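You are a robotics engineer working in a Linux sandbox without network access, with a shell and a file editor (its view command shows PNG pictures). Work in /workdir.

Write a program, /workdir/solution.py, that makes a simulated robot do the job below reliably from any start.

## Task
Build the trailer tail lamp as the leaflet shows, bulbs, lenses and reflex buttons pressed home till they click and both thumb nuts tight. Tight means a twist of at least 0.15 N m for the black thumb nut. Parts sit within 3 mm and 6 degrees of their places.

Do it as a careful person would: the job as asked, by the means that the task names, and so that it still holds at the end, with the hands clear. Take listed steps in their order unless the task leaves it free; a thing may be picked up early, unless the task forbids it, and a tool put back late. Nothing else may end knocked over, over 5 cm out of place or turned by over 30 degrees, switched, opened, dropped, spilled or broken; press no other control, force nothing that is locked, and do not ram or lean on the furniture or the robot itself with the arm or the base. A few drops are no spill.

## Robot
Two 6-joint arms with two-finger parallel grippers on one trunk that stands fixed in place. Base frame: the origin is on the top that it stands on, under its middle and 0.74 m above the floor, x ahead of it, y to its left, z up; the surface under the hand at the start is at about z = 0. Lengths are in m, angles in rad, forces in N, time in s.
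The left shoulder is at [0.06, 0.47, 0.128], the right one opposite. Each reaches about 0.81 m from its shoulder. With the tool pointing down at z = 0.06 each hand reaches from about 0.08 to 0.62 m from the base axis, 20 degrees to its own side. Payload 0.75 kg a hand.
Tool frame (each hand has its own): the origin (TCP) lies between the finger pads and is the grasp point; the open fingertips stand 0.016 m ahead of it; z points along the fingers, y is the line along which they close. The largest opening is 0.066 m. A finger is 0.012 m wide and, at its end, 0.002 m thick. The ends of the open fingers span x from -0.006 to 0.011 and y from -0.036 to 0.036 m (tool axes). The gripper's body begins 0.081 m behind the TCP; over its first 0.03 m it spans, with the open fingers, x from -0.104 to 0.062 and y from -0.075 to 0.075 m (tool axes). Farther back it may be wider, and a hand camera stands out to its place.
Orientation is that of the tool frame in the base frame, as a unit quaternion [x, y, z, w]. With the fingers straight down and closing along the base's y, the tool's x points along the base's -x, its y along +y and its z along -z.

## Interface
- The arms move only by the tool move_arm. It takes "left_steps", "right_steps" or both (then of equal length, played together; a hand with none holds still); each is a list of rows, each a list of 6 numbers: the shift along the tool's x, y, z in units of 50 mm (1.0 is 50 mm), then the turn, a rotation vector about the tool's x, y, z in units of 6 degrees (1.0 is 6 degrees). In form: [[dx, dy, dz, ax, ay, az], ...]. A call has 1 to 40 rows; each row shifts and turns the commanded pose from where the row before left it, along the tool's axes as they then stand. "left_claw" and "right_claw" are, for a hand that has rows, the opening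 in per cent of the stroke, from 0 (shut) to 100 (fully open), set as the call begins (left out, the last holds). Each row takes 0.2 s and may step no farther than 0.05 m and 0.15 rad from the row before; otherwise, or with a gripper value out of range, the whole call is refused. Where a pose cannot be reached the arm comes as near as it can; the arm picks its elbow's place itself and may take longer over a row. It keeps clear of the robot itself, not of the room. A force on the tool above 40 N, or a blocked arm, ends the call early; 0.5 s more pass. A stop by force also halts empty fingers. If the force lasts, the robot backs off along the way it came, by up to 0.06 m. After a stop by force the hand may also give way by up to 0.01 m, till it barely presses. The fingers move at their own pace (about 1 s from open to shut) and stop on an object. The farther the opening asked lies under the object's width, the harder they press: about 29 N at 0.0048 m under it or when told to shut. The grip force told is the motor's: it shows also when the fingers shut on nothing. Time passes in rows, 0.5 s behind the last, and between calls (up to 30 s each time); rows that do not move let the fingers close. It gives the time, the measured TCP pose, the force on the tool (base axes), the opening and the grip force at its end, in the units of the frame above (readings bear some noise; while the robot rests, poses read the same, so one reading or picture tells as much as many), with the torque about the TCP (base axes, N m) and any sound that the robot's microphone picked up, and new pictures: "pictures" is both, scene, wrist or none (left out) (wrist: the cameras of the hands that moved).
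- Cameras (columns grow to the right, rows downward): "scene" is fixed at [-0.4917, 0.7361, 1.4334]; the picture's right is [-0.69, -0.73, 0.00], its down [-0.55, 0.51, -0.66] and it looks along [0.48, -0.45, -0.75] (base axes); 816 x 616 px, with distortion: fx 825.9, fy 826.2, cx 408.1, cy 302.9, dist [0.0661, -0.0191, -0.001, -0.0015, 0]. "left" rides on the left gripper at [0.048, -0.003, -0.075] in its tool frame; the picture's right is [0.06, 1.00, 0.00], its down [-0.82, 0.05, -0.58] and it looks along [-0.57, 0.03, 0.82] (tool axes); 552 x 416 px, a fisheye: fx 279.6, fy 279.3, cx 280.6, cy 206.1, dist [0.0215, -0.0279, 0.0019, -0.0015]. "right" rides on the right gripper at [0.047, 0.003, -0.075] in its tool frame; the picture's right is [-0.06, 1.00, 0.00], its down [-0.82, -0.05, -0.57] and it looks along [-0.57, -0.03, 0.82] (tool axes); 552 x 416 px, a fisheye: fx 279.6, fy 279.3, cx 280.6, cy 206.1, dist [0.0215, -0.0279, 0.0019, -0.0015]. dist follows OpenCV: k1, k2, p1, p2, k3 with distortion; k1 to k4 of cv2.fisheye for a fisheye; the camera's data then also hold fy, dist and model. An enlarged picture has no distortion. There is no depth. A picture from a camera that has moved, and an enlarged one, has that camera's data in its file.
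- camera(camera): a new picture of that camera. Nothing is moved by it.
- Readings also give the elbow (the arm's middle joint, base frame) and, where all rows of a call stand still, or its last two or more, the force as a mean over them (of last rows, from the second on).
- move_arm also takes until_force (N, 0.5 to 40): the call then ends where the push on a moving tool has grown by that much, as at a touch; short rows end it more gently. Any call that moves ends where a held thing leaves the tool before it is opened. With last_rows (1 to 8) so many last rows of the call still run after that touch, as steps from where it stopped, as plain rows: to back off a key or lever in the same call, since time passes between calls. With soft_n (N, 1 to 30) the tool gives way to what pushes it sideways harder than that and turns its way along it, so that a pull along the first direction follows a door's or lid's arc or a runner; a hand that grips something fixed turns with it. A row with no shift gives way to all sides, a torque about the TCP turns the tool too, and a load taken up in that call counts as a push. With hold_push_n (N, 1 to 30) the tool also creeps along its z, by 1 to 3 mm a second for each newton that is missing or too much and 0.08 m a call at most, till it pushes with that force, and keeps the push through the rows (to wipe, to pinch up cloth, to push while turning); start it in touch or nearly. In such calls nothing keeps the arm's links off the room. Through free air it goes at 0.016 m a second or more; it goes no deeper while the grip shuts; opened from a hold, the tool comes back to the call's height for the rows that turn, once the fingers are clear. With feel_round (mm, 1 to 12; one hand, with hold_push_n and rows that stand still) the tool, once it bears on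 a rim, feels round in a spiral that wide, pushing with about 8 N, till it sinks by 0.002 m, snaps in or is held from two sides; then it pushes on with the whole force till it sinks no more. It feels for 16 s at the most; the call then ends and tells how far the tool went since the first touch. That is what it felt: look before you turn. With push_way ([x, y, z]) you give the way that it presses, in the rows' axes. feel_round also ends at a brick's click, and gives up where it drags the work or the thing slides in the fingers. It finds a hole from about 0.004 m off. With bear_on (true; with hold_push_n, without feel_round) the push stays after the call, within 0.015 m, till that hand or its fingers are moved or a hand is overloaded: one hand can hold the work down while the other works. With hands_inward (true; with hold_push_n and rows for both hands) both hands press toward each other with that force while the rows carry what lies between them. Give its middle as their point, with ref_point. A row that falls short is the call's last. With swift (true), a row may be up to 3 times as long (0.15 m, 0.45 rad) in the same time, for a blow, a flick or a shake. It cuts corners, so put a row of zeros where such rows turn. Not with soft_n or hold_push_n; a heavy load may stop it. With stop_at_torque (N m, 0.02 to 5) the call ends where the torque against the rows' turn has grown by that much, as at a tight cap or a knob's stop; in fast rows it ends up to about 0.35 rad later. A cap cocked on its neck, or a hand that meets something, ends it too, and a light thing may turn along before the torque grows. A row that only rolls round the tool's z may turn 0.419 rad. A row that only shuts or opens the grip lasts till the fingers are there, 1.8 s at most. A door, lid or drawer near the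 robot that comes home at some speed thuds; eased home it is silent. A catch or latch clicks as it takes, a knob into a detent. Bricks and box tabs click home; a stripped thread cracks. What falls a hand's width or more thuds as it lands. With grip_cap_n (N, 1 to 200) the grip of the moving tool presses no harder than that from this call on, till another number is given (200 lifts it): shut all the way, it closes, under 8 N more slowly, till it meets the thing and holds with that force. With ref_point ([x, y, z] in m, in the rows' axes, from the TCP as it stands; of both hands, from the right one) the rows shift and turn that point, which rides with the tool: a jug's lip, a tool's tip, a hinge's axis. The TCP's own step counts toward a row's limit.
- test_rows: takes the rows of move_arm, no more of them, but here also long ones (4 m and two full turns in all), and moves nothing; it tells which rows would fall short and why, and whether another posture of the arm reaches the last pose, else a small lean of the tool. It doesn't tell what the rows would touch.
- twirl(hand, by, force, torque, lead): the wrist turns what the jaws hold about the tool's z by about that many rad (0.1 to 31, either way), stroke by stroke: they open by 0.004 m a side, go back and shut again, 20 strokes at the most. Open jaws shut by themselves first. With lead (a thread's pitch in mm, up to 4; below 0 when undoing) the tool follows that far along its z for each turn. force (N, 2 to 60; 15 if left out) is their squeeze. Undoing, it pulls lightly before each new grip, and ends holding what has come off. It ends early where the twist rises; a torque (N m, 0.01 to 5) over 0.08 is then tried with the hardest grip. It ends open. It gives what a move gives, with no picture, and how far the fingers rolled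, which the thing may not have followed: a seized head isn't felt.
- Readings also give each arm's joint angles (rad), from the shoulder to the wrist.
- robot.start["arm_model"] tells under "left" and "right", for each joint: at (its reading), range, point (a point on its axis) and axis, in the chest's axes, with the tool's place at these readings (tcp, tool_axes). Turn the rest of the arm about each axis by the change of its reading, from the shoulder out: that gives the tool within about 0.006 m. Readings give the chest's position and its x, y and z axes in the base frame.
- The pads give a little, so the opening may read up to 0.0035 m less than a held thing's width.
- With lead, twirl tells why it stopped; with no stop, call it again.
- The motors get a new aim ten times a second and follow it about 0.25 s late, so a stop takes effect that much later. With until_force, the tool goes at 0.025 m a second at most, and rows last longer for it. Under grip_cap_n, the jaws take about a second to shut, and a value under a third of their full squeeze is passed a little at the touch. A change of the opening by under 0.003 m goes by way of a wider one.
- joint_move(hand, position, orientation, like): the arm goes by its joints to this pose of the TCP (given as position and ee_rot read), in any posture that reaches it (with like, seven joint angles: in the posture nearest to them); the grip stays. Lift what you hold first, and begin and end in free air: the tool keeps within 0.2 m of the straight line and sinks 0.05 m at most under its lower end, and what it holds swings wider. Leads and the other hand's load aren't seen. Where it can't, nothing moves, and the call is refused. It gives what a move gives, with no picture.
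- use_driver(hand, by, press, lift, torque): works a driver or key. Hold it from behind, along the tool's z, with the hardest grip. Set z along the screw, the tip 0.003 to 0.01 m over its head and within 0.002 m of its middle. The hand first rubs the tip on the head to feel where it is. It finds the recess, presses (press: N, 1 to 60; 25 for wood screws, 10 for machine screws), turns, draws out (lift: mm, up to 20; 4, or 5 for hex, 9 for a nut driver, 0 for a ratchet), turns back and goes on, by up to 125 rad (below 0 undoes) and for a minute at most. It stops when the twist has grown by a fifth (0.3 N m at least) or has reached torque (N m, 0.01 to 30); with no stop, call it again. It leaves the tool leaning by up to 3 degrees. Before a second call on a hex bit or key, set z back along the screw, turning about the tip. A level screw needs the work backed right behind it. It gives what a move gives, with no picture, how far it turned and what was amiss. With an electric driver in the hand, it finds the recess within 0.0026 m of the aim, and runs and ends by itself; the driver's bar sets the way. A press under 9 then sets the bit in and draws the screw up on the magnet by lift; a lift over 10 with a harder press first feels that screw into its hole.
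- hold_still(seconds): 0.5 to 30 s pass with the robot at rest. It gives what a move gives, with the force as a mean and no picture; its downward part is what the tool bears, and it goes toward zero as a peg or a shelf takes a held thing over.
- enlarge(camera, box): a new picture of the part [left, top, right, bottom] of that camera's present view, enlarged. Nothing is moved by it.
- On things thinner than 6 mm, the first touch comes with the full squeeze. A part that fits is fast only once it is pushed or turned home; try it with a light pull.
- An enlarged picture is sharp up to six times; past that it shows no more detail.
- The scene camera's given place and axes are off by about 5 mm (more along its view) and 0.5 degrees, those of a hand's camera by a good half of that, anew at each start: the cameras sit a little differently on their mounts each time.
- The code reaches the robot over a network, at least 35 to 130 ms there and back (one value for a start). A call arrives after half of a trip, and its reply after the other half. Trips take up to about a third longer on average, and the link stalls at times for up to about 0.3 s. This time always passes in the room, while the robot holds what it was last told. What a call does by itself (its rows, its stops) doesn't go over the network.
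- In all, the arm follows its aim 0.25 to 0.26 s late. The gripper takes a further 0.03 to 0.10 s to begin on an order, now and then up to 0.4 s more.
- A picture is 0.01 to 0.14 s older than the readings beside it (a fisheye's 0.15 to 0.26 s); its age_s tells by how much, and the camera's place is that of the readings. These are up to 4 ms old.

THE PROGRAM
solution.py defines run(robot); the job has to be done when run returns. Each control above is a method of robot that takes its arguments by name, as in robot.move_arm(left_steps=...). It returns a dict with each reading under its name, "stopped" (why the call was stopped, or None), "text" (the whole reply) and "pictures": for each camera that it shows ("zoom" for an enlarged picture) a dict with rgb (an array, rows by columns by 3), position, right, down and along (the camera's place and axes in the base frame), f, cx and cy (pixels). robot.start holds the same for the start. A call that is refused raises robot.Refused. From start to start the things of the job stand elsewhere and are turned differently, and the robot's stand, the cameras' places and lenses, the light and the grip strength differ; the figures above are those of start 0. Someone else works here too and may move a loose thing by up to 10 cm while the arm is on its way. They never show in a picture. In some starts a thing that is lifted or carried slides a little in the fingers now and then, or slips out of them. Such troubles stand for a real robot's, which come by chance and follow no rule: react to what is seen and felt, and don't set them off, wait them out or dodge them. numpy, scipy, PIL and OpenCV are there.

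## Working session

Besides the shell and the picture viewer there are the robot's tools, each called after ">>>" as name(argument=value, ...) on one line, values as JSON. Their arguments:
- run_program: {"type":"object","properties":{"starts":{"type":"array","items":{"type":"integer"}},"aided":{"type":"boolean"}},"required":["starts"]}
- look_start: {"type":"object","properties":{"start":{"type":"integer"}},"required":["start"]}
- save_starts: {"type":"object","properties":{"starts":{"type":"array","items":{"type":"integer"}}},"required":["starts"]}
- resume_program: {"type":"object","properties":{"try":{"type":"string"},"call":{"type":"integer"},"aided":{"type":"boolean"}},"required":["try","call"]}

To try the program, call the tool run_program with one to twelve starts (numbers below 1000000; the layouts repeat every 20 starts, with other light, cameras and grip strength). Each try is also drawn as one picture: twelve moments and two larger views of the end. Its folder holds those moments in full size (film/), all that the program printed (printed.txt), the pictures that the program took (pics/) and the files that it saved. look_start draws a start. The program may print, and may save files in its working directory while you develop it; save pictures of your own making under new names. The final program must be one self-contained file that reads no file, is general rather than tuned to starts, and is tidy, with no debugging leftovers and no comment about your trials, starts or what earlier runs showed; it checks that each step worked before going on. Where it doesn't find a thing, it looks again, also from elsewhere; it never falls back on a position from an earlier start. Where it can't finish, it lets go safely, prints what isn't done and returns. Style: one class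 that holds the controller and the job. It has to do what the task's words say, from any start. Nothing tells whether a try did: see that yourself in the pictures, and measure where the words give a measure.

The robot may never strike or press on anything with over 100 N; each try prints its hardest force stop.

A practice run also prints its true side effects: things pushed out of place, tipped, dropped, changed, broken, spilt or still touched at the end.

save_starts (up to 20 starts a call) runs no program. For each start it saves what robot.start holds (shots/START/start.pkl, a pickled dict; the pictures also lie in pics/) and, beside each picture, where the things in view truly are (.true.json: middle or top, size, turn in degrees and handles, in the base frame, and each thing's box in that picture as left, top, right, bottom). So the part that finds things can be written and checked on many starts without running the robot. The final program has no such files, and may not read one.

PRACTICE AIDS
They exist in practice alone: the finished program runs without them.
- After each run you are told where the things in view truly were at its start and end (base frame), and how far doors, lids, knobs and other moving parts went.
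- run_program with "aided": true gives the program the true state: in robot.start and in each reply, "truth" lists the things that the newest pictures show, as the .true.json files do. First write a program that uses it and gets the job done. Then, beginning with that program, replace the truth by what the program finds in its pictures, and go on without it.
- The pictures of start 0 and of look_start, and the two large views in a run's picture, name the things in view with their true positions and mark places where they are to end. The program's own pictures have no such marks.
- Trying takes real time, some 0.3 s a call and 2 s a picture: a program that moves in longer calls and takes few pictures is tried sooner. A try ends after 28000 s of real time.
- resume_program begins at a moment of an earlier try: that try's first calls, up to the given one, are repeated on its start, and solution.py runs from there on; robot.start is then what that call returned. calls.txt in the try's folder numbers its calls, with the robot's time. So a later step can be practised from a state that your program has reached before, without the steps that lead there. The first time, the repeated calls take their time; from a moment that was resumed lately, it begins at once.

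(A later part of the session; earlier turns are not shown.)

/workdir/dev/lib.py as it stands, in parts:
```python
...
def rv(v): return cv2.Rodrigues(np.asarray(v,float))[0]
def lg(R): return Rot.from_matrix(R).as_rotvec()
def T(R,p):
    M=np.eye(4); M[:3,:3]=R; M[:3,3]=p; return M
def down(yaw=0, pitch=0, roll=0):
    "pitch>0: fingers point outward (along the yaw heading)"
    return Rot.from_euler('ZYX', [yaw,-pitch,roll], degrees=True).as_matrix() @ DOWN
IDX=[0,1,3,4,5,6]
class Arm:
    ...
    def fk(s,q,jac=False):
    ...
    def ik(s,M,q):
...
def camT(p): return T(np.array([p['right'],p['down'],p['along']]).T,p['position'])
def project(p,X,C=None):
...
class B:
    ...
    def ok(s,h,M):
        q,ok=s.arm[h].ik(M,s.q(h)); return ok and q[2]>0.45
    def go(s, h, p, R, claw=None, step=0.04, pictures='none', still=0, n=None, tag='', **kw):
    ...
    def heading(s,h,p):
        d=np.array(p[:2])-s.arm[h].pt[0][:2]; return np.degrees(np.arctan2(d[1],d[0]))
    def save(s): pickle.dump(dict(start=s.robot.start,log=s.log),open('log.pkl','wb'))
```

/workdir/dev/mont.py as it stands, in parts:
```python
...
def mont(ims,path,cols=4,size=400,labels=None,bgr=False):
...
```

View /workdir/pics/a.jpg

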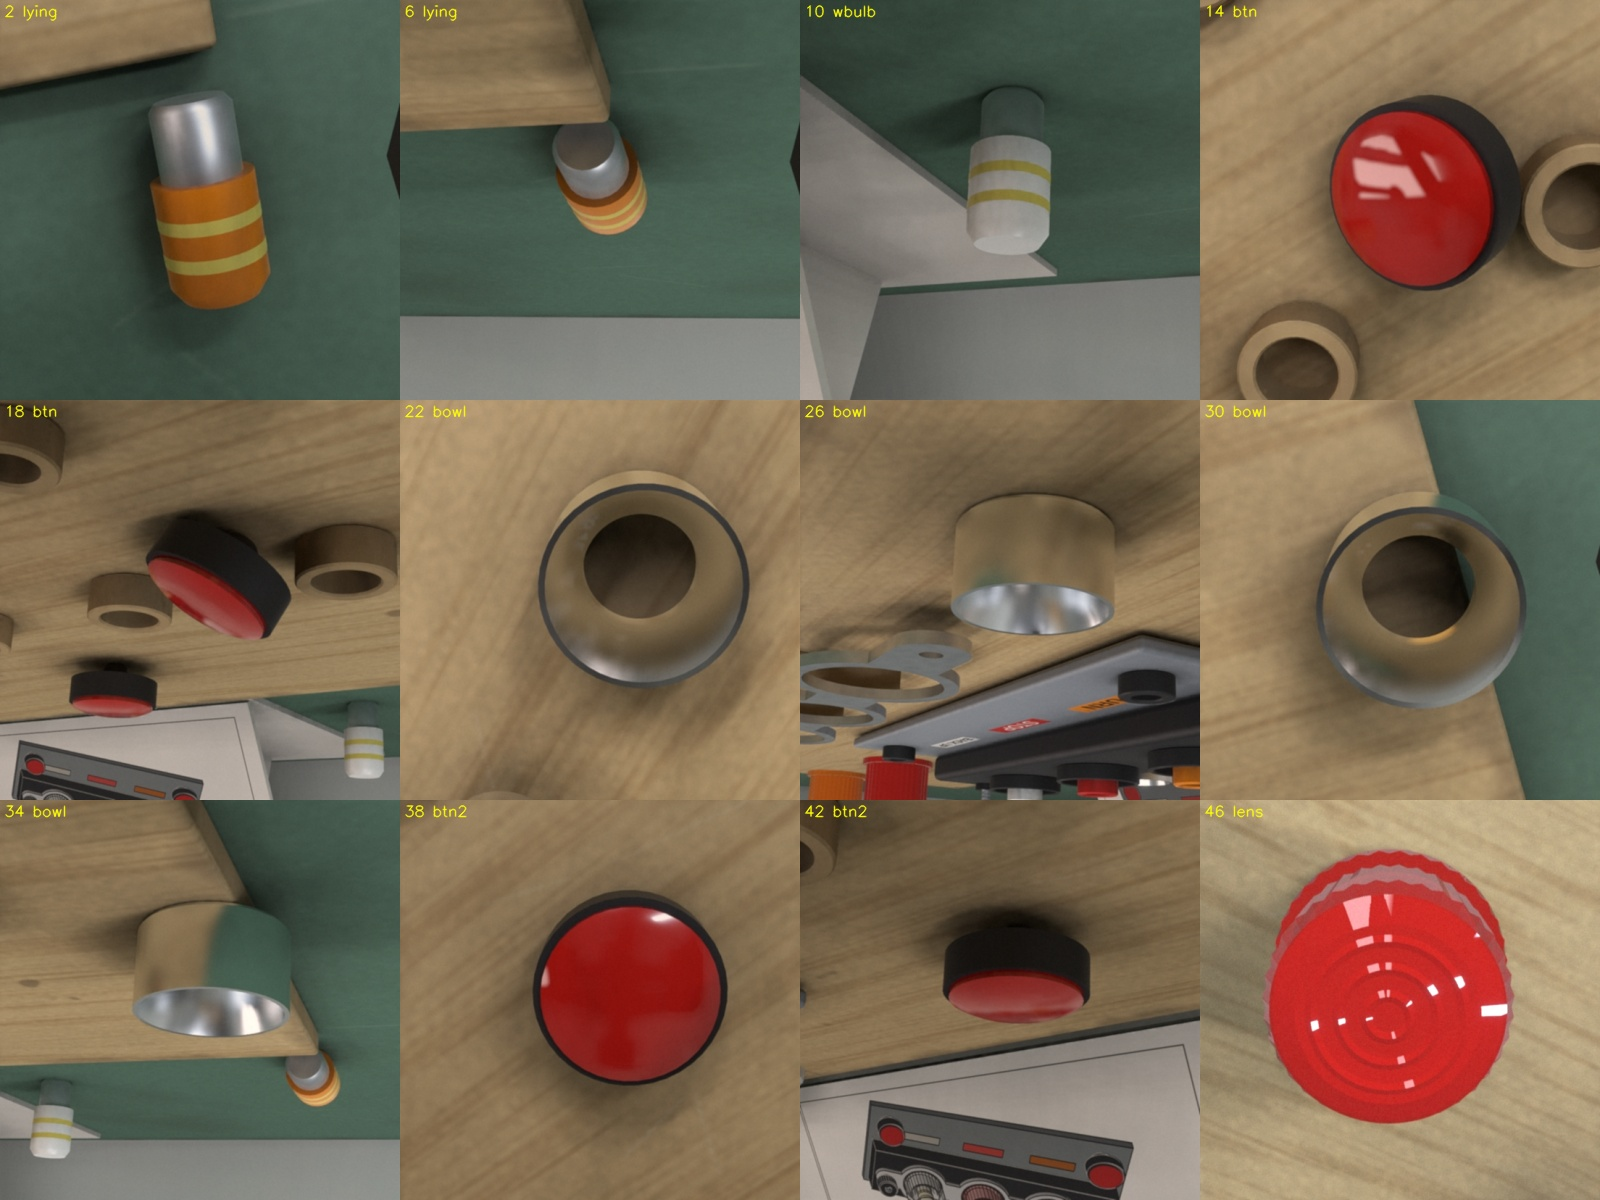

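View /workdir/pics/b.jpg

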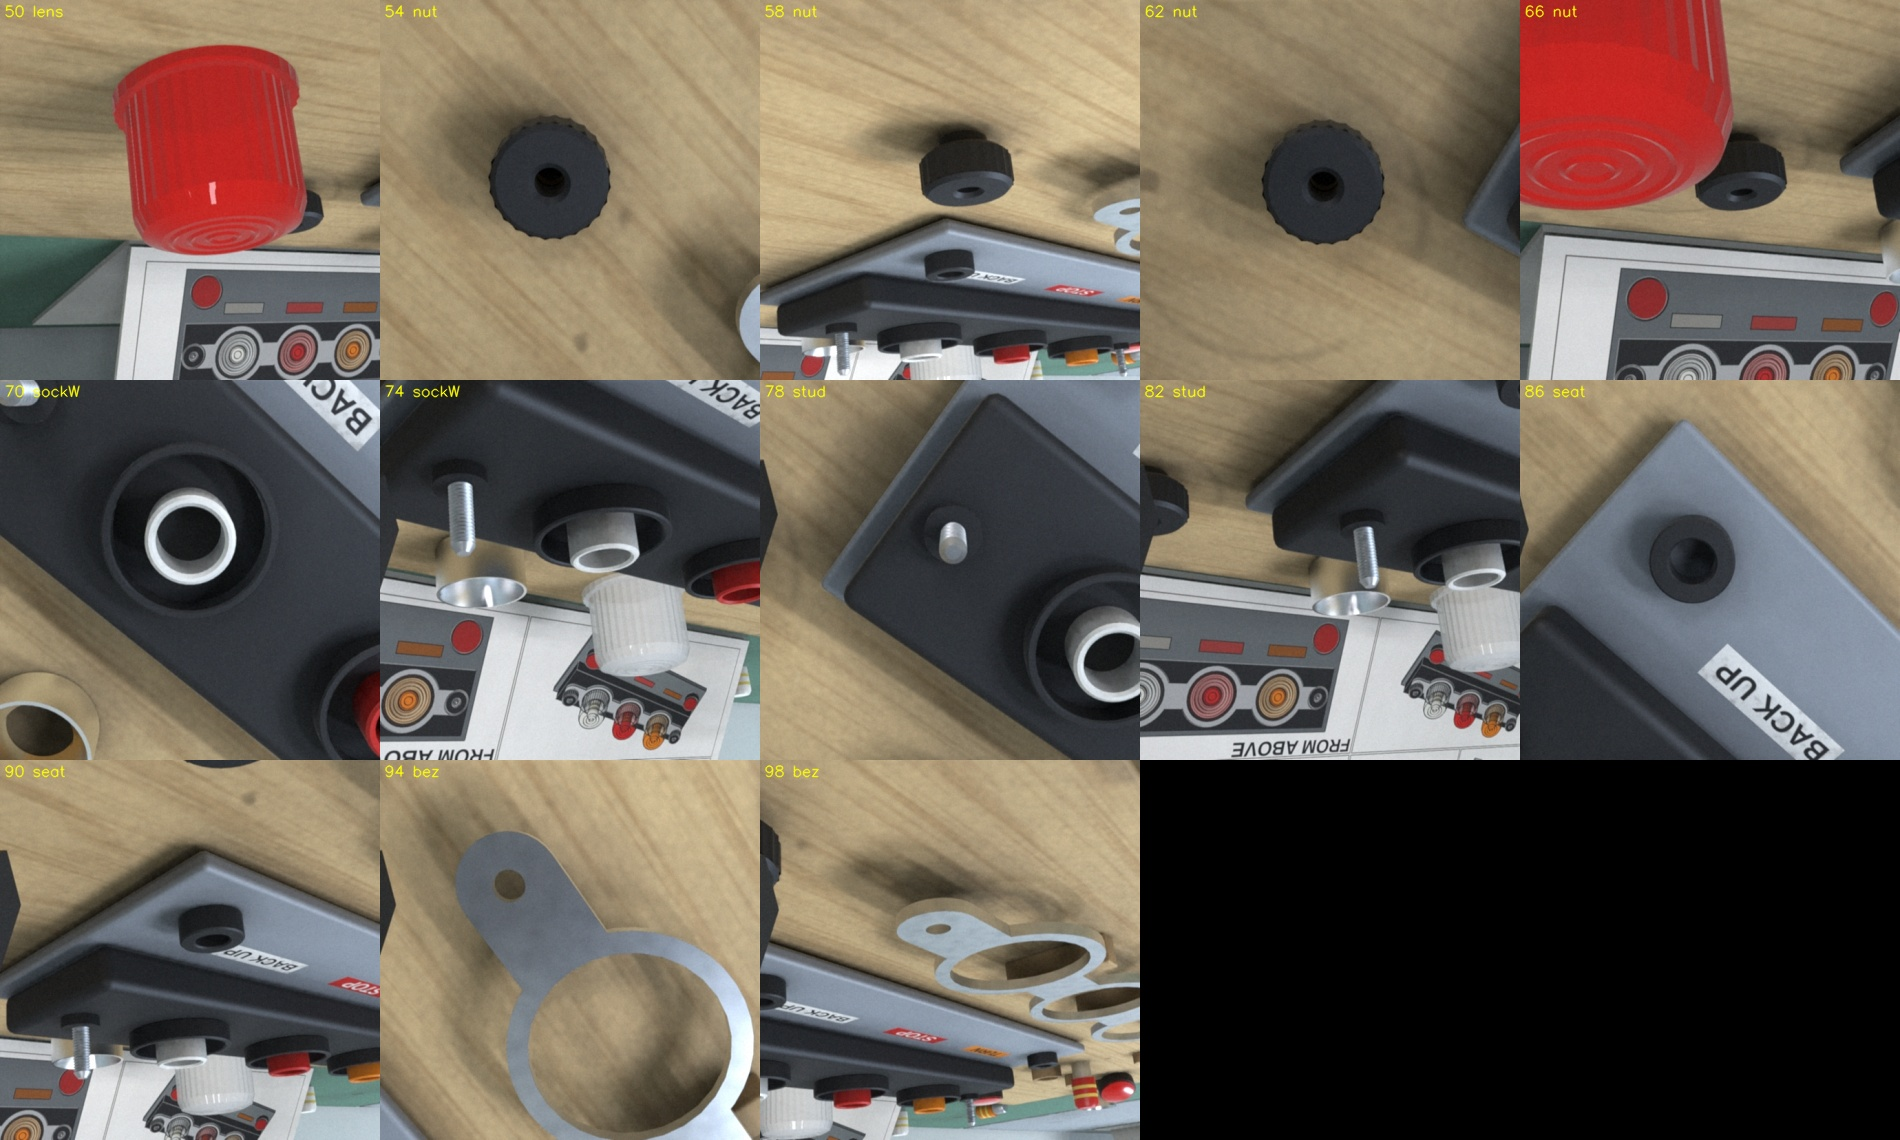

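```bash
cd /workdir; cat > solution.py <<'EOF'
import sys; sys.path.insert(0,'/workdir/dev')
from lib import *
def run(robot):
    t0=time.time()
    b = B(robot); b.verbose=False
    H=np.array([t['centre'] for t in robot.start['truth'] if 'housing' in t['name']][0])
    rng=np.random.default_rng(1)
    b.go('left',[0.25,0.4,0.22],down())
    for h,sg in (('right',-1),('left',1)):
        n=0; last=b.cmd[h][:3,3]
        while n<36:
            p=np.array([rng.uniform(0.15,0.48),sg*rng.uniform(-0.1,0.42),rng.uniform(0.11,0.24)])
            if np.linalg.norm(p-last)>0.25 or np.hypot(p[0],p[1])<0.2 or p[0]>H[0]+0.08: continue
            if np.hypot(p[0]-0.06,p[1]-sg*0.47)<0.2: continue
            d=H-p; yaw=np.degrees(np.arctan2(d[1],d[0]))+rng.uniform(-35,35)
            if np.hypot(d[0],d[1])<0.06: yaw=b.heading(h,p)+rng.uniform(-70,70)
            if abs((yaw-b.heading(h,p)+180)%360-180)>110: continue
            R=down(yaw,rng.uniform(-12,15),rng.uniform(-8,8))
            if not b.ok(h,T(R,p)): continue
            b.go(h,p,R,pictures='wrist',still=2,tag='cal'); n+=1; last=p
            if n%6==0:
                for k in range(3):
                    d=rng.normal(size=3); d*=0.015/np.linalg.norm(d)
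                    if b.go(h,p+d,rv(rng.normal(size=3)*0.05)@R,tag='off') is None: continue
                    b.go(h,p,R,pictures='wrist',still=2,tag='rep')
        b.go(h,[0.25,sg*0.4,0.22],down())
        print(h,time.time()-t0)
    b.save()
EOF
```

```text
(no output)
```

>>> run_program(starts=[2,5], aided=true)

```text
start 2: the program ran to its end; ended at 237 s after 147 calls; force stops 0; side effects: none; picture: runs/005_start2/film.png
truly, at the start (base frame, m): silver reflector bowl middle [0.222, 0.148, 0.019], turned 153.0 degrees; silver reflector bowl middle [0.381, 0.356, 0.019], turned 176.0 degrees; silver reflector bowl middle [0.454, -0.097, 0.019], turned 79.0 degrees; lamp bezel middle [0.225, -0.035, 0.023], turned -90.0 degrees; orange bulb middle [0.516, 0.359, 0.009], turned 90.0 degrees; amber lens middle [0.351, -0.406, 0.031], turned -90.0 degrees; red bulb middle [0.323, 0.178, 0.028], turned 121.0 degrees; red lens middle [0.358, -0.274, 0.031], turned 91.0 degrees; white bulb middle [0.552, 0.226, 0.019], turned -171.0 degrees; frosted white lens middle [0.459, 0.001, 0.031], turned 2.0 degrees; black thumb nut middle [0.242, -0.216, 0.017], turned -34.0 degrees; red reflex button middle [0.416, 0.176, 0.019], turned 5.0 degrees; black thumb nut middle [0.417, -0.207, 0.017], turned -98.0 degrees; red reflex button middle [0.331, 0.277, 0.019], turned -160.0 degrees; tail lamp housing middle [0.35, -0.035, 0.032], turned -90.0 degrees; tail lamp job board middle [0.325, -0.035, 0.011], turned -90.0 degrees
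truly, at the end (base frame, m): silver reflector bowl middle [0.222, 0.148, 0.019], turned 153.0 degrees; silver reflector bowl middle [0.381, 0.356, 0.019], turned 176.0 degrees; silver reflector bowl middle [0.454, -0.097, 0.019], turned 79.0 degrees; lamp bezel middle [0.225, -0.035, 0.023], turned -90.0 degrees; orange bulb middle [0.516, 0.359, 0.009], turned 90.0 degrees; amber lens middle [0.351, -0.406, 0.031], turned -90.0 degrees; red bulb middle [0.323, 0.178, 0.028], turned 121.0 degrees; red lens middle [0.358, -0.274, 0.031], turned 91.0 degrees; white bulb middle [0.552, 0.226, 0.019], turned -171.0 degrees; frosted white lens middle [0.459, 0.001, 0.031], turned 2.0 degrees; black thumb nut middle [0.242, -0.216, 0.017], turned -34.0 degrees; red reflex button middle [0.416, 0.176, 0.019], turned 5.0 degrees; black thumb nut middle [0.417, -0.207, 0.017], turned -98.0 degrees; red reflex button middle [0.331, 0.277, 0.019], turned -160.0 degrees; tail lamp housing middle [0.35, -0.035, 0.032], turned -90.0 degrees; tail lamp job board middle [0.325, -0.035, 0.011], turned -90.0 degrees
right 181.0353558063507
left 329.47702980041504

start 5: the program ran to its end; ended at 246 s after 147 calls; force stops 0; side effects: none; picture: runs/005_start5/film.png
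truly, at the start (base frame, m): silver reflector bowl middle [0.346, 0.296, 0.019], turned -8.0 degrees; silver reflector bowl middle [0.151, 0.272, 0.019], turned -150.0 degrees; silver reflector bowl middle [0.43, 0.196, 0.019], turned -5.0 degrees; lamp bezel middle [0.175, 0.015, 0.023], turned -90.0 degrees; orange bulb middle [0.277, 0.253, 0.028], turned -72.0 degrees; amber lens middle [0.19, -0.215, 0.031], turned -177.0 degrees; red bulb middle [0.145, 0.212, 0.028], turned -95.0 degrees; red lens middle [0.264, -0.23, 0.031], turned 76.0 degrees; white bulb middle [0.365, 0.41, 0.028], turned -23.0 degrees; frosted white lens middle [0.234, -0.319, 0.031], turned -175.0 degrees; black thumb nut middle [0.098, -0.078, 0.009], turned 38.0 degrees; red reflex button middle [0.255, 0.371, 0.019], turned -26.0 degrees; black thumb nut middle [0.427, -0.102, 0.017], turned -179.0 degrees; red reflex button middle [0.423, 0.424, 0.01], turned -79.0 degrees; tail lamp housing middle [0.3, 0.015, 0.032], turned -90.0 degrees; tail lamp job board middle [0.275, 0.015, 0.011], turned -90.0 degrees
truly, at the end (base frame, m): silver reflector bowl middle [0.346, 0.296, 0.019], turned -8.0 degrees; silver reflector bowl middle [0.151, 0.272, 0.019], turned -150.0 degrees; silver reflector bowl middle [0.43, 0.196, 0.019], turned -5.0 degrees; lamp bezel middle [0.175, 0.015, 0.023], turned -90.0 degrees; orange bulb middle [0.277, 0.253, 0.028], turned -72.0 degrees; amber lens middle [0.19, -0.215, 0.031], turned -177.0 degrees; red bulb middle [0.145, 0.212, 0.028], turned -95.0 degrees; red lens middle [0.264, -0.23, 0.031], turned 76.0 degrees; white bulb middle [0.365, 0.41, 0.028], turned -23.0 degrees; frosted white lens middle [0.234, -0.319, 0.031], turned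 -175.0 degrees; black thumb nut middle [0.098, -0.078, 0.009], turned 38.0 degrees; red reflex button middle [0.255, 0.371, 0.019], turned -26.0 degrees; black thumb nut middle [0.427, -0.102, 0.017], turned -179.0 degrees; red reflex button middle [0.423, 0.424, 0.01], turned -79.0 degrees; tail lamp housing middle [0.3, 0.015, 0.032], turned -90.0 degrees; tail lamp job board middle [0.275, 0.015, 0.011], turned -90.0 degrees
right 178.24561738967896
left 334.8253724575043
```

```bash
cd /workdir; cat > dev/a1.py <<'EOF'
import sys; sys.path.insert(0,'/workdir/dev')
from lib import *
np.set_printoptions(linewidth=200,suppress=True,precision=2)
D=pickle.load(open('runs/005_start2/log.pkl','rb')); st=D['start']; L=D['log']
for h in ('right','left'):
    arm=Arm(st,h); E=[];Q=[];TAU=[];DQ=[];prev=None
    for e in L:
        if e['h']!=h: continue
        r=e['r']; q=np.array(r[h+'_joint angles'])[IDX]; A,J=arm.fk(q,True)
        M=T(Rot.from_quat(r[h+'_ee_rot']).as_matrix(),r[h+'_position'])
        E.append(np.r_[(M-A)[:3,3]*1000,np.degrees(lg(M[:3,:3]@A[:3,:3].T))])
        qc,ok=arm.ik(e['cmd'],q)
        Q.append((q-qc)*1000); TAU.append(J.T@np.r_[r[h+'_wrist_force'],r[h+'_torque']]); DQ.append(np.sign(qc-prev) if prev is not None else 0*q); prev=qc
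    E=np.array(E);Q=np.array(Q);TAU=np.array(TAU);DQ=np.array(DQ)
    print(h,'fk err',E.mean(0),E.std(0))
    for j in range(6):
        k=np.polyfit(Q[:,j],TAU[:,j],1)
        print(j,'kp',k[0]*1000,'off',round(k[1],3),'res',np.std(TAU[:,j]-np.polyval(k,Q[:,j])).round(3),'q err +dir',Q[DQ[:,j]>0,j].mean().round(1),Q[DQ[:,j]>0,j].std().round(1),'-dir',Q[DQ[:,j]<0,j].mean().round(1),Q[DQ[:,j]<0,j].std().round(1))
    print(Q[::6])
EOF
python3 dev/a1.py; python3 - <<'EOF'
import sys; sys.path.insert(0,'/workdir/dev')
from lib import *; from mont import *
D=pickle.load(open('/workdir/runs/005_start2/log.pkl','rb')); L=[e for e in D['log'] if e['tag']=='cal']
mont([e['r']['pictures'][e['h']]['rgb'] for e in L[::6]],'/workdir/pics/a.jpg',4,400)
EOF
```

```text
right fk err [ 0.01  0.04  0.03 -0.    0.01  0.  ] [0.26 0.24 0.28 0.07 0.06 0.06]
0 kp 17.278180416074548 off 0.031 res 0.385 q err +dir -1.5 3.1 -dir 1.2 5.8
1 kp -21.571921271638455 off 0.384 res 0.703 q err +dir -13.0 6.2 -dir 12.4 12.3
2 kp 146.02135050809838 off -0.233 res 1.921 q err +dir -4.3 8.5 -dir 11.9 8.8
3 kp 5.601727162642112 off 0.023 res 0.133 q err +dir -4.6 6.4 -dir 0.0 5.3
4 kp -56.794811631950616 off 0.14 res 1.624 q err +dir -5.2 5.9 -dir 4.1 7.1
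5 kp 0.6775218373242456 off 0.003 res 0.024 q err +dir -4.6 7.2 -dir 1.4 4.6
[[  1.43  -9.84   8.5   -5.11   1.4    4.6 ]
 [ -1.34   8.88   6.44  10.74   8.53  -3.48]
 [  2.94  16.83 -15.75  -4.27  13.77   7.89]
 [  8.29  14.93   2.56  -1.47   0.3    5.7 ]
 [  8.4   13.67   0.06  -9.1   -1.29   6.21]
 [  2.94  21.52  -7.5   -5.48  -6.5   -3.92]
 [ -7.6   -2.38  -0.38  -7.07  13.22   0.62]
 [  9.49  16.38  -4.09  -3.66   6.46   6.83]
 [ -0.67 -21.51  27.57  -1.1  -13.25  -2.79]
 [  0.96 -15.84  10.42  -6.82  -3.83   5.48]
 [ -0.18 -11.09   3.92  -0.25   1.81   0.2 ]
 [  0.39  34.88 -19.75 -11.75  18.28   1.97]
 [-20.96   7.18  -4.98   8.64 -10.62 -34.11]]
left fk err [ 0.02  0.09 -0.02  0.01 -0.01  0.  ] [0.27 0.22 0.3  0.06 0.06 0.07]
0 kp 9.292847230575664 off 0.008 res 0.306 q err +dir -5.0 6.1 -dir -0.8 6.6
1 kp -15.029794570657758 off 0.292 res 0.637 q err +dir -14.7 6.8 -dir 12.8 9.1
2 kp 187.24532379377575 off -0.767 res 1.779 q err +dir -1.5 6.8 -dir 12.0 7.7
3 kp -3.0895332372699364 off -0.041 res 0.151 q err +dir 0.8 6.0 -dir 4.1 5.6
4 kp -76.88190433884111 off -0.034 res 1.485 q err +dir -5.0 5.0 -dir 2.0 5.1
5 kp 0.755793284464996 off -0.005 res 0.029 q err +dir -3.5 7.5 -dir 1.4 7.4
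[[  0.62   2.17  -8.17   8.79  10.64   1.33]
 [ -5.84  13.28   3.38   2.18  -4.45  -7.9 ]
 [ -1.84  22.28 -12.62   2.18   9.55   2.1 ]
 [ -1.82   8.88  -1.39  -0.13  -2.33   1.89]
 [ -4.82   3.88   0.61  -1.13  -0.33   8.89]
 [  1.06 -20.74  22.17   2.48  -0.85  -0.34]
 [  1.06  19.26  -5.83   5.48   3.15   1.66]
 [  1.12 -11.6    5.23  -1.05   0.63   4.61]
 [  1.12  23.4   -4.77  -4.05   1.63   4.61]
 [ -7.34 -13.52   8.37  15.37  -2.01 -13.23]
 [-14.34 -17.52  14.37   9.37  -5.01 -16.23]
 [  0.29 -11.25  11.68  -9.37  -4.34  -0.49]
 [  3.29  26.75  -4.32  -5.37   4.66   7.51]]
```

View /workdir/pics/a.jpg

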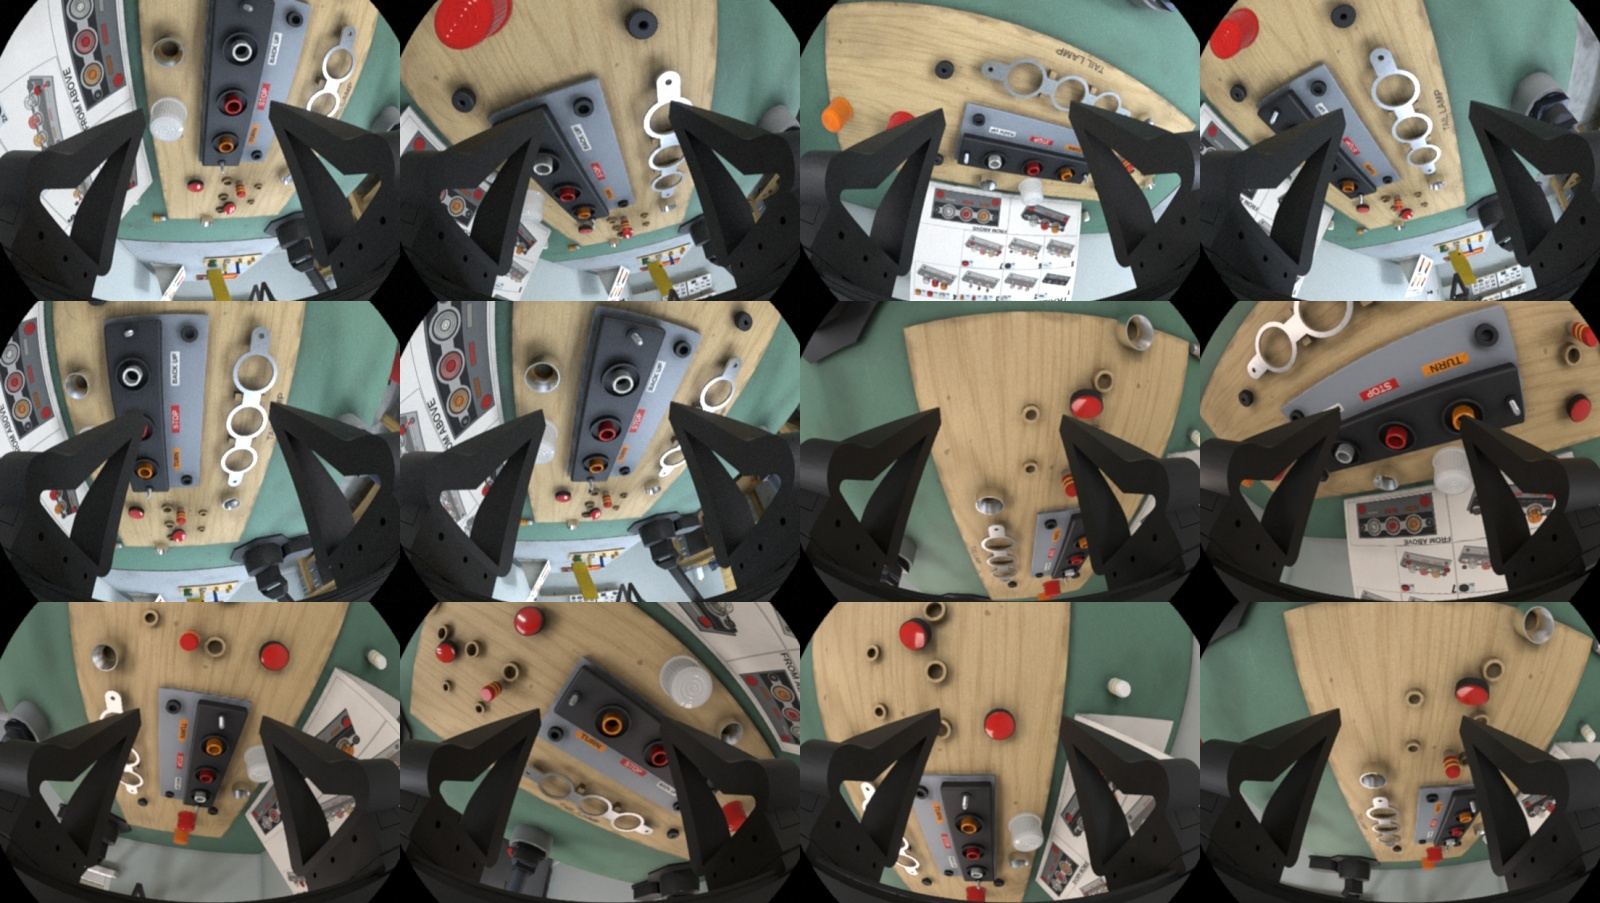

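```bash
cd /workdir; cat >> dev/lib.py <<'EOF'
def ortho(p,x0,x1,y0,y1,z,res,C=None):
    "top view: up is +x, left is +y"
    xs=np.arange(x1,x0,-res); ys=np.arange(y1,y0,-res)
    X,Y=np.meshgrid(xs,ys,indexing='ij')
    u=project(p,np.c_[X.ravel(),Y.ravel(),np.full(X.size,z)],C).astype(np.float32)
    return cv2.remap(p['rgb'],u[:,0].reshape(X.shape),u[:,1].reshape(X.shape),cv2.INTER_CUBIC)
EOF
python3 - <<'EOF'
import sys; sys.path.insert(0,'/workdir/dev')
from lib import *; from mont import *
D=pickle.load(open('/workdir/runs/005_start2/log.pkl','rb')); L=[e for e in D['log'] if e['tag']=='cal']
e=L[24]; p=e['r']['pictures'][e['h']]
im=np.ascontiguousarray(ortho(p,0.16,0.46,-0.235,0.165,0.016,0.0004)[:,:,::-1])
cv2.imwrite('/workdir/pics/a.jpg',im); print(p['position'])
EOF
```

```text
[ 0.3243 -0.1711  0.2605]
```

View /workdir/pics/a.jpg

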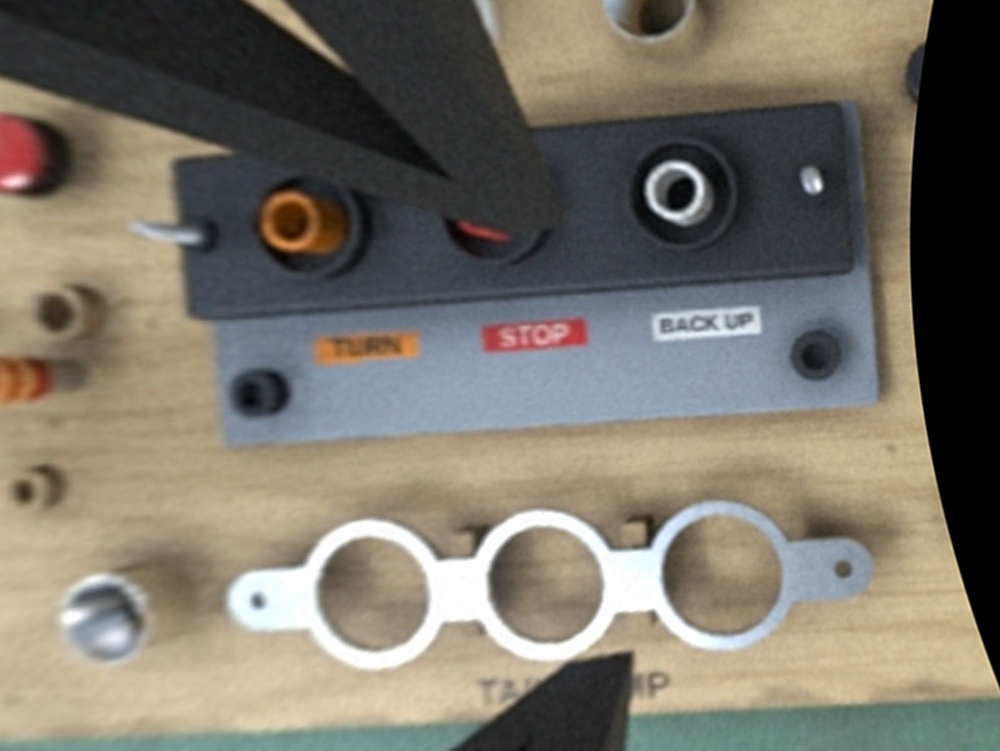

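```bash
cd /workdir; cat > dev/edge.py <<'EOF'
from lib import *
from types import SimpleNamespace as NS
COL=dict(grey=(125,135,150),black=(45,45,50),wood=(185,160,120),mat=(75,110,90),red=(190,40,45),orange=(215,125,35),white=(215,215,215),hole=(15,15,15),any=(0,0,0))
def contrast(a,b):
    if 'any' in (a,b): return np.zeros(3)
    d=np.array(COL[b],float)-COL[a]; return d/np.linalg.norm(d)
def mkview(p,mask=None):
    v=NS(p=p,C=camT(p),img=cv2.GaussianBlur(p['rgb'].astype(np.float32),(0,0),0.6),mask=mask); return v
def samp(img,u):
    return cv2.remap(img,u[...,0].astype(np.float32),u[...,1].astype(np.float32),cv2.INTER_CUBIC if img.ndim==3 else cv2.INTER_NEAREST,borderMode=cv2.BORDER_CONSTANT)
def search(v,X,Tn,E,reach,K=3,C=None):
    C=v.C if C is None else C
    u=project(v.p,X,C); t=project(v.p,X+1e-4*Tn,C)-u; t/=np.linalg.norm(t,axis=1)[:,None]+1e-12
    n=np.c_[-t[:,1],t[:,0]]
    step=max(0.5,reach/14); d=np.arange(-int(reach/step)-3,int(reach/step)+4)*step
    P=u[:,None]+d[None,:,None]*n[:,None]
    I=sum(samp(v.img,P+k*t[:,None]) for k in (-1.2,0,1.2))/3
    ok=samp(v.mask,P)>0
    w=max(1,int(round(1/step)))
    g=np.zeros_like(I); g[:,w:-w]=I[:,2*w:]-I[:,:-2*w]
    m=np.linalg.norm(g,axis=2); s=np.einsum('ndc,nc->nd',g,E)
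    r=np.where(np.any(E,axis=1)[:,None],np.maximum(s,0)**2/(m+1e-6),m)
    pk=np.zeros_like(r); 
    good=(r[:,1:-1]>=r[:,:-2])&(r[:,1:-1]>r[:,2:])&ok[:,:-2]&ok[:,2:]
    pk[:,1:-1]=r[:,1:-1]*good; pk[:,:w+1]=0; pk[:,-w-1:]=0
    j=np.clip(np.argsort(-pk,axis=1)[:,:K],1,len(d)-2); i=np.arange(len(u))[:,None]
    a,b,c=r[i,j-1],r[i,j],r[i,j+1]
    off=d[j]+step*np.clip(0.5*(a-c)/np.minimum(a-2*b+c,-1e-6),-0.5,0.5)
    return u,n,off,pk[i,j],ok[:,len(d)//2]
def assign(off,stren,shift,sig,floor=8.):
    r=off-shift[:,None]
    w=np.minimum(stren/floor,6)**2*(stren>0.5*floor)*np.exp(-0.5*(r/sig)**2)
    tot=w.sum(1); return (w*off).sum(1)/(tot+1e-12), tot/(tot+0.5)
# ---- housing model; the left of a curve (seen from above) is a, right is b
G0=dict(za=0.016,ly=0.072,lx=-0.024,lw=0.045,lh=0.012,sx=0.03,sy=0.072,zs=0.044,rso=0.0098,rsi=0.0078,tx=-0.042,ty=0.12,zt=0.024,rt=0.010,
  ax0=-0.062,ax1=0.062,ay=0.14,ar=0.002,bx0=-0.002,bx1=0.062,by=0.136,zb=0.029,br=0.003,Bx0=-0.19,Bx1=0.14,By=0.4,zB=0.009,Br=0.001,uy=0.12,zu=0.055)
def housing(G,eye,dens=0.003):
    X=[];Tn=[];E=[];N=[]
    def add(x,t,a,b,name):
        X.append(x);Tn.append(np.broadcast_to(t,x.shape));E.append(np.broadcast_to(contrast(a,b),x.shape));N.extend([name]*len(x))
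    def box(x0,x1,y0,y1,z,a,b,name,n,rad=0,zlow=None,sides=range(4)):
        c=np.array([[x0,y0,z],[x1,y0,z],[x1,y1,z],[x0,y1,z]])
        for k in sides:
            p,q=c[k],c[(k+1)%4]; t=(q-p)/np.linalg.norm(q-p); o=np.cross(t,[0,0,1]); m=n[k%2]
            x=p+((np.arange(m)+1)/(m+1))[:,None]*(q-p)
            if zlow is not None:
                x=x-rad*o-[0,0,rad]; s=np.cross(eye-x,t); s/=np.linalg.norm(s,axis=1)[:,None]; s*=np.sign(s@(o+[0,0,1e-3])+ (s[:,2]>0)*0)[:,None]
                x=x+rad*s
                if (eye0-p)@o>0: continue
            add(x,t,a,b,name)
    def circ(c,r,a,b,name,far=False,n=24):
        f=np.arange(n)*2*np.pi/n; o=np.c_[np.cos(f),np.sin(f),0*f]; x=np.array(c)+r*o; t=np.c_[-o[:,1],o[:,0],0*f]
        k=np.ones(n,bool) if not far else (o@(eye0-np.array(c))*far<-0.002)
        add(x[k],t[k],a,b,name)
    eye0=eye
    g=NS(**G)
    for k,c in ((1,'orange'),(0,'red'),(-1,'white')):
        box(g.lx-g.lh/2,g.lx+g.lh/2,k*g.ly-g.lw/2,k*g.ly+g.lw/2,g.za,c,'grey','label',(5,14))
        circ((g.sx,k*g.sy,g.zs),g.rso,c,'black','sock',far=1)
        circ((g.sx,k*g.sy,g.zs),g.rsi,'hole',c,'socki',far=-1)
    for k in (1,-1): circ((g.tx,k*g.ty,g.zt),g.rt,'black','grey','seat',far=1)
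    box(g.ax0,g.ax1,-g.ay,g.ay,g.za,'grey','wood','apron',(12,40),g.ar,0,sides=[3])
    box(g.ax0,g.bx0-0.01,-g.ay,g.ay,g.za,'grey','wood','apron',(12,40),g.ar,0,sides=[0,2])
    box(g.bx0,g.bx1,-g.by,g.by,g.zb,'black','wood','block',(12,40),g.br,0,sides=[1])
    box(g.bx0,g.bx1,-g.by,g.by,g.zb,'black','grey','block',(12,40),g.br,0,sides=[3])
    box(g.Bx0,g.Bx1,-g.By,g.By,g.zB,'wood','mat','board',(30,70),g.Br,0)
    return np.vstack(X),np.vstack(Tn),np.vstack(E),np.array(N)
def nudge(C,d):
    return T(rv(d[3:])@C[:3,:3],C[:3,3]+d[:3])
def jac(v,X,n,u):
    return np.stack([((project(v.p,X,nudge(v.C,e*1e-5))-u)*n).sum(1)/1e-5 for e in np.eye(6)],1)
def track(v,G,sched,prior=(0.01,0.05)):
    C0=v.C.copy(); W=np.diag([prior[0]**-2]*3+[prior[1]**-2]*3)
    for reach in sched:
        X,Tn,E,N=housing(G,v.C[:3,3])
        u,n,off,st,ok=search(v,X,Tn,E,reach); J=jac(v,X,n,u); d=np.zeros(6)
        cur=np.r_[v.C[:3,3]-C0[:3,3],lg(v.C[:3,:3]@C0[:3,:3].T)]
        for sig in reach*np.array([0.6,0.4,0.3,0.2]):
            y,w=assign(off,st,J@d,sig); ww=w*ok/sig**2/4
            Hs=J.T@(ww[:,None]*J)+W; d=np.linalg.solve(Hs,J.T@(ww*y)-W@cur)
        v.C=nudge(v.C,d)
    v.fit=(w*ok).sum()/max(ok.sum(),1); v.n=(w*ok).sum(); v.rms=np.sqrt((w*ok*(y-J@d)**2).sum()/max(v.n,1e-9)); v.info=J.T@((w*ok)[:,None]*J)
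def draw(v,X,scale=2,col=(0,255,0)):
    im=cv2.resize(v.p['rgb'],None,fx=scale,fy=scale,interpolation=cv2.INTER_CUBIC)
    for u in project(v.p,X,v.C): 
        if np.abs(u).max()<5000: cv2.circle(im,tuple(int(a) for a in ((u+0.5)*scale-0.5)*16),16,col,-1,cv2.LINE_AA,4)
    return im
EOF
cat > dev/a2.py <<'EOF'
import sys; sys.path.insert(0,'/workdir/dev')
from edge import *; from mont import *
np.set_printoptions(linewidth=200,suppress=True,precision=2)
out={}
for run in ('005_start2','005_start5'):
  D=pickle.load(open(f'runs/{run}/log.pkl','rb')); st=D['start']
  H=np.array([t['centre'] for t in st['truth'] if 'housing' in t['name']][0]); H[2]=0
  for h in ('right','left'):
    L=[e for e in D['log'] if e['h']==h and e['tag'] in('cal','rep')]
    S=np.array([e['r']['pictures'][h]['rgb'].max(2) for e in L])
    mask=cv2.erode((np.percentile(S,80,axis=0)>100).astype(np.uint8),np.ones((5,5)),borderValue=0,borderType=cv2.BORDER_CONSTANT)
    V=[]
    for e in L:
        v=mkview(e['r']['pictures'][h],mask); v.C[:3,3]-=H; v.C0=v.C.copy(); v.e=e; v.q=np.array(e['r'][h+'_joint angles'])[IDX]
        track(v,G0,[30,30,20,12,8,5,3]); V.append(v)
    print(run,h,np.array([v.fit for v in V]))
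    print(np.array([np.r_[(v.C-v.C0)[:3,3]*1000,np.degrees(lg(v.C[:3,:3]@v.C0[:3,:3].T))] for v in V[:8]]))
    out[run,h]=dict(V=V,H=H,st=st)
    if run.endswith('2') and h=='right': mont([draw(v,housing(G0,v.C[:3,3])[0]) for v in V[:36:6]],'pics/a.jpg',3,600)
for o in out.values():
    for v in o['V']: del v.img
pickle.dump(out,open('dev/cal.pkl','wb'))
EOF
time python3 dev/a2.py
```

```text
005_start2 right [0.66 0.63 0.85 0.66 0.8  0.73 0.75 0.73 0.23 0.78 0.76 0.8  0.65 0.7  0.76 0.78 0.77 0.78 0.85 0.81 0.9  0.77 0.82 0.67 0.67 0.66 0.67 0.87 0.91 0.81 0.84 0.83 0.8  0.78 0.8  0.79 0.67 0.61 0.81
 0.71 0.7  0.85 0.86 0.86 0.86 0.54 0.64 0.78 0.77 0.69 0.65 0.63 0.62 0.66]
[[-0.14 -2.89  3.43  2.78  1.82 -3.8 ]
 [ 9.47 -0.63  0.57  2.86  3.35 -4.36]
 [-7.5  -2.54  4.07  3.13  1.9  -3.62]
 [-3.23 -1.4   5.36  2.57  1.58 -4.64]
 [-7.26  1.03  2.06  3.4   0.44 -4.09]
 [15.13 -0.66 -5.38  3.49  3.82 -4.01]
 [15.34 -0.6  -5.21  3.36  3.72 -4.  ]
 [13.58 -0.22 -5.27  3.37  3.66 -4.08]]
005_start2 left [0.84 0.82 0.81 0.8  0.58 0.77 0.78 0.78 0.77 0.71 0.84 0.73 0.71 0.81 0.78 0.78 0.78 0.78 0.68 0.64 0.88 0.85 0.79 0.57 0.6  0.61 0.55 0.69 0.74 0.88 0.74 0.71 0.84 0.85 0.84 0.84 0.62 0.91 0.73
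 0.85 0.73 0.85 0.83 0.84 0.83 0.84 0.67 0.79 0.58 0.66 0.81 0.81 0.81 0.8 ]
[[-3.49 -0.42  4.1  -1.84 -1.18 -0.76]
 [-2.35 10.51  6.28 -1.38 -1.58 -0.78]
 [-5.54  0.51  1.4  -2.37 -1.09 -0.99]
 [-7.36  1.49  3.08 -2.   -1.35 -0.89]
 [ 3.95  2.21  3.31 -2.05 -0.55 -0.26]
 [-2.88  5.04  6.29 -2.2  -0.84 -0.73]
 [-2.13  4.94  5.61 -2.23 -0.74 -0.82]
 [-2.38  4.81  5.46 -2.26 -0.76 -0.84]]
005_start5 right [0.71 0.73 0.73 0.53 0.82 0.75 0.75 0.75 0.75 0.78 0.73 0.77 0.66 0.59 0.68 0.65 0.65 0.66 0.71 0.78 0.6  0.52 0.75 0.89 0.88 0.88 0.9  0.81 0.81 0.45 0.79 0.81 0.83 0.84 0.82 0.83 0.6  0.58 0.59
 0.57 0.58 0.68 0.66 0.67 0.66 0.65 0.64 0.66 0.77 0.82 0.64 0.65 0.65 0.65]
[[ 3.91  1.12  3.88 -1.92 -0.23  0.85]
 [ 5.71 -3.51  5.71 -1.75 -0.18  0.5 ]
 [ 5.75 -1.09  6.5  -1.62 -0.81 -0.15]
 [12.51  1.13  0.04 -1.69  1.71  1.63]
 [ 4.24 -5.91  4.85 -1.96  0.16  0.89]
 [ 2.63 -1.74  1.49 -1.85 -0.54  1.28]
 [ 2.41 -1.43  1.49 -1.86 -0.51  1.21]
 [ 2.63 -1.58  1.47 -1.87 -0.49  1.19]]
005_start5 left [0.72 0.65 0.7  0.77 0.61 0.72 0.72 0.73 0.73 0.75 0.75 0.62 0.87 0.59 0.83 0.85 0.83 0.84 0.68 0.73 0.54 0.52 0.72 0.76 0.75 0.74 0.74 0.74 0.86 0.79 0.82 0.77 0.79 0.78 0.77 0.79 0.85 0.75 0.82
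 0.77 0.79 0.77 0.75 0.76 0.74 0.84 0.64 0.68 0.89 0.67 0.64 0.63 0.62 0.64]
[[  6.62  -2.48  -9.53  -0.84   3.11   0.5 ]
 [  5.57   1.99  -8.68   0.     2.55   0.53]
 [ 20.44   3.12   1.27   1.24   4.81   0.12]
 [ -1.38   4.77  -7.17   0.28   1.48   0.67]
 [  7.64   2.08 -10.98   0.24   3.3    0.67]
 [  4.39   0.19  -5.84   0.5    2.24  -0.02]
 [  5.8    0.38  -5.23   0.56   2.43  -0.09]
 [  4.56   0.09  -6.91   0.34   2.32  -0.01]]
real	0m11.507s
user	0m10.781s
sys	0m0.921s
```

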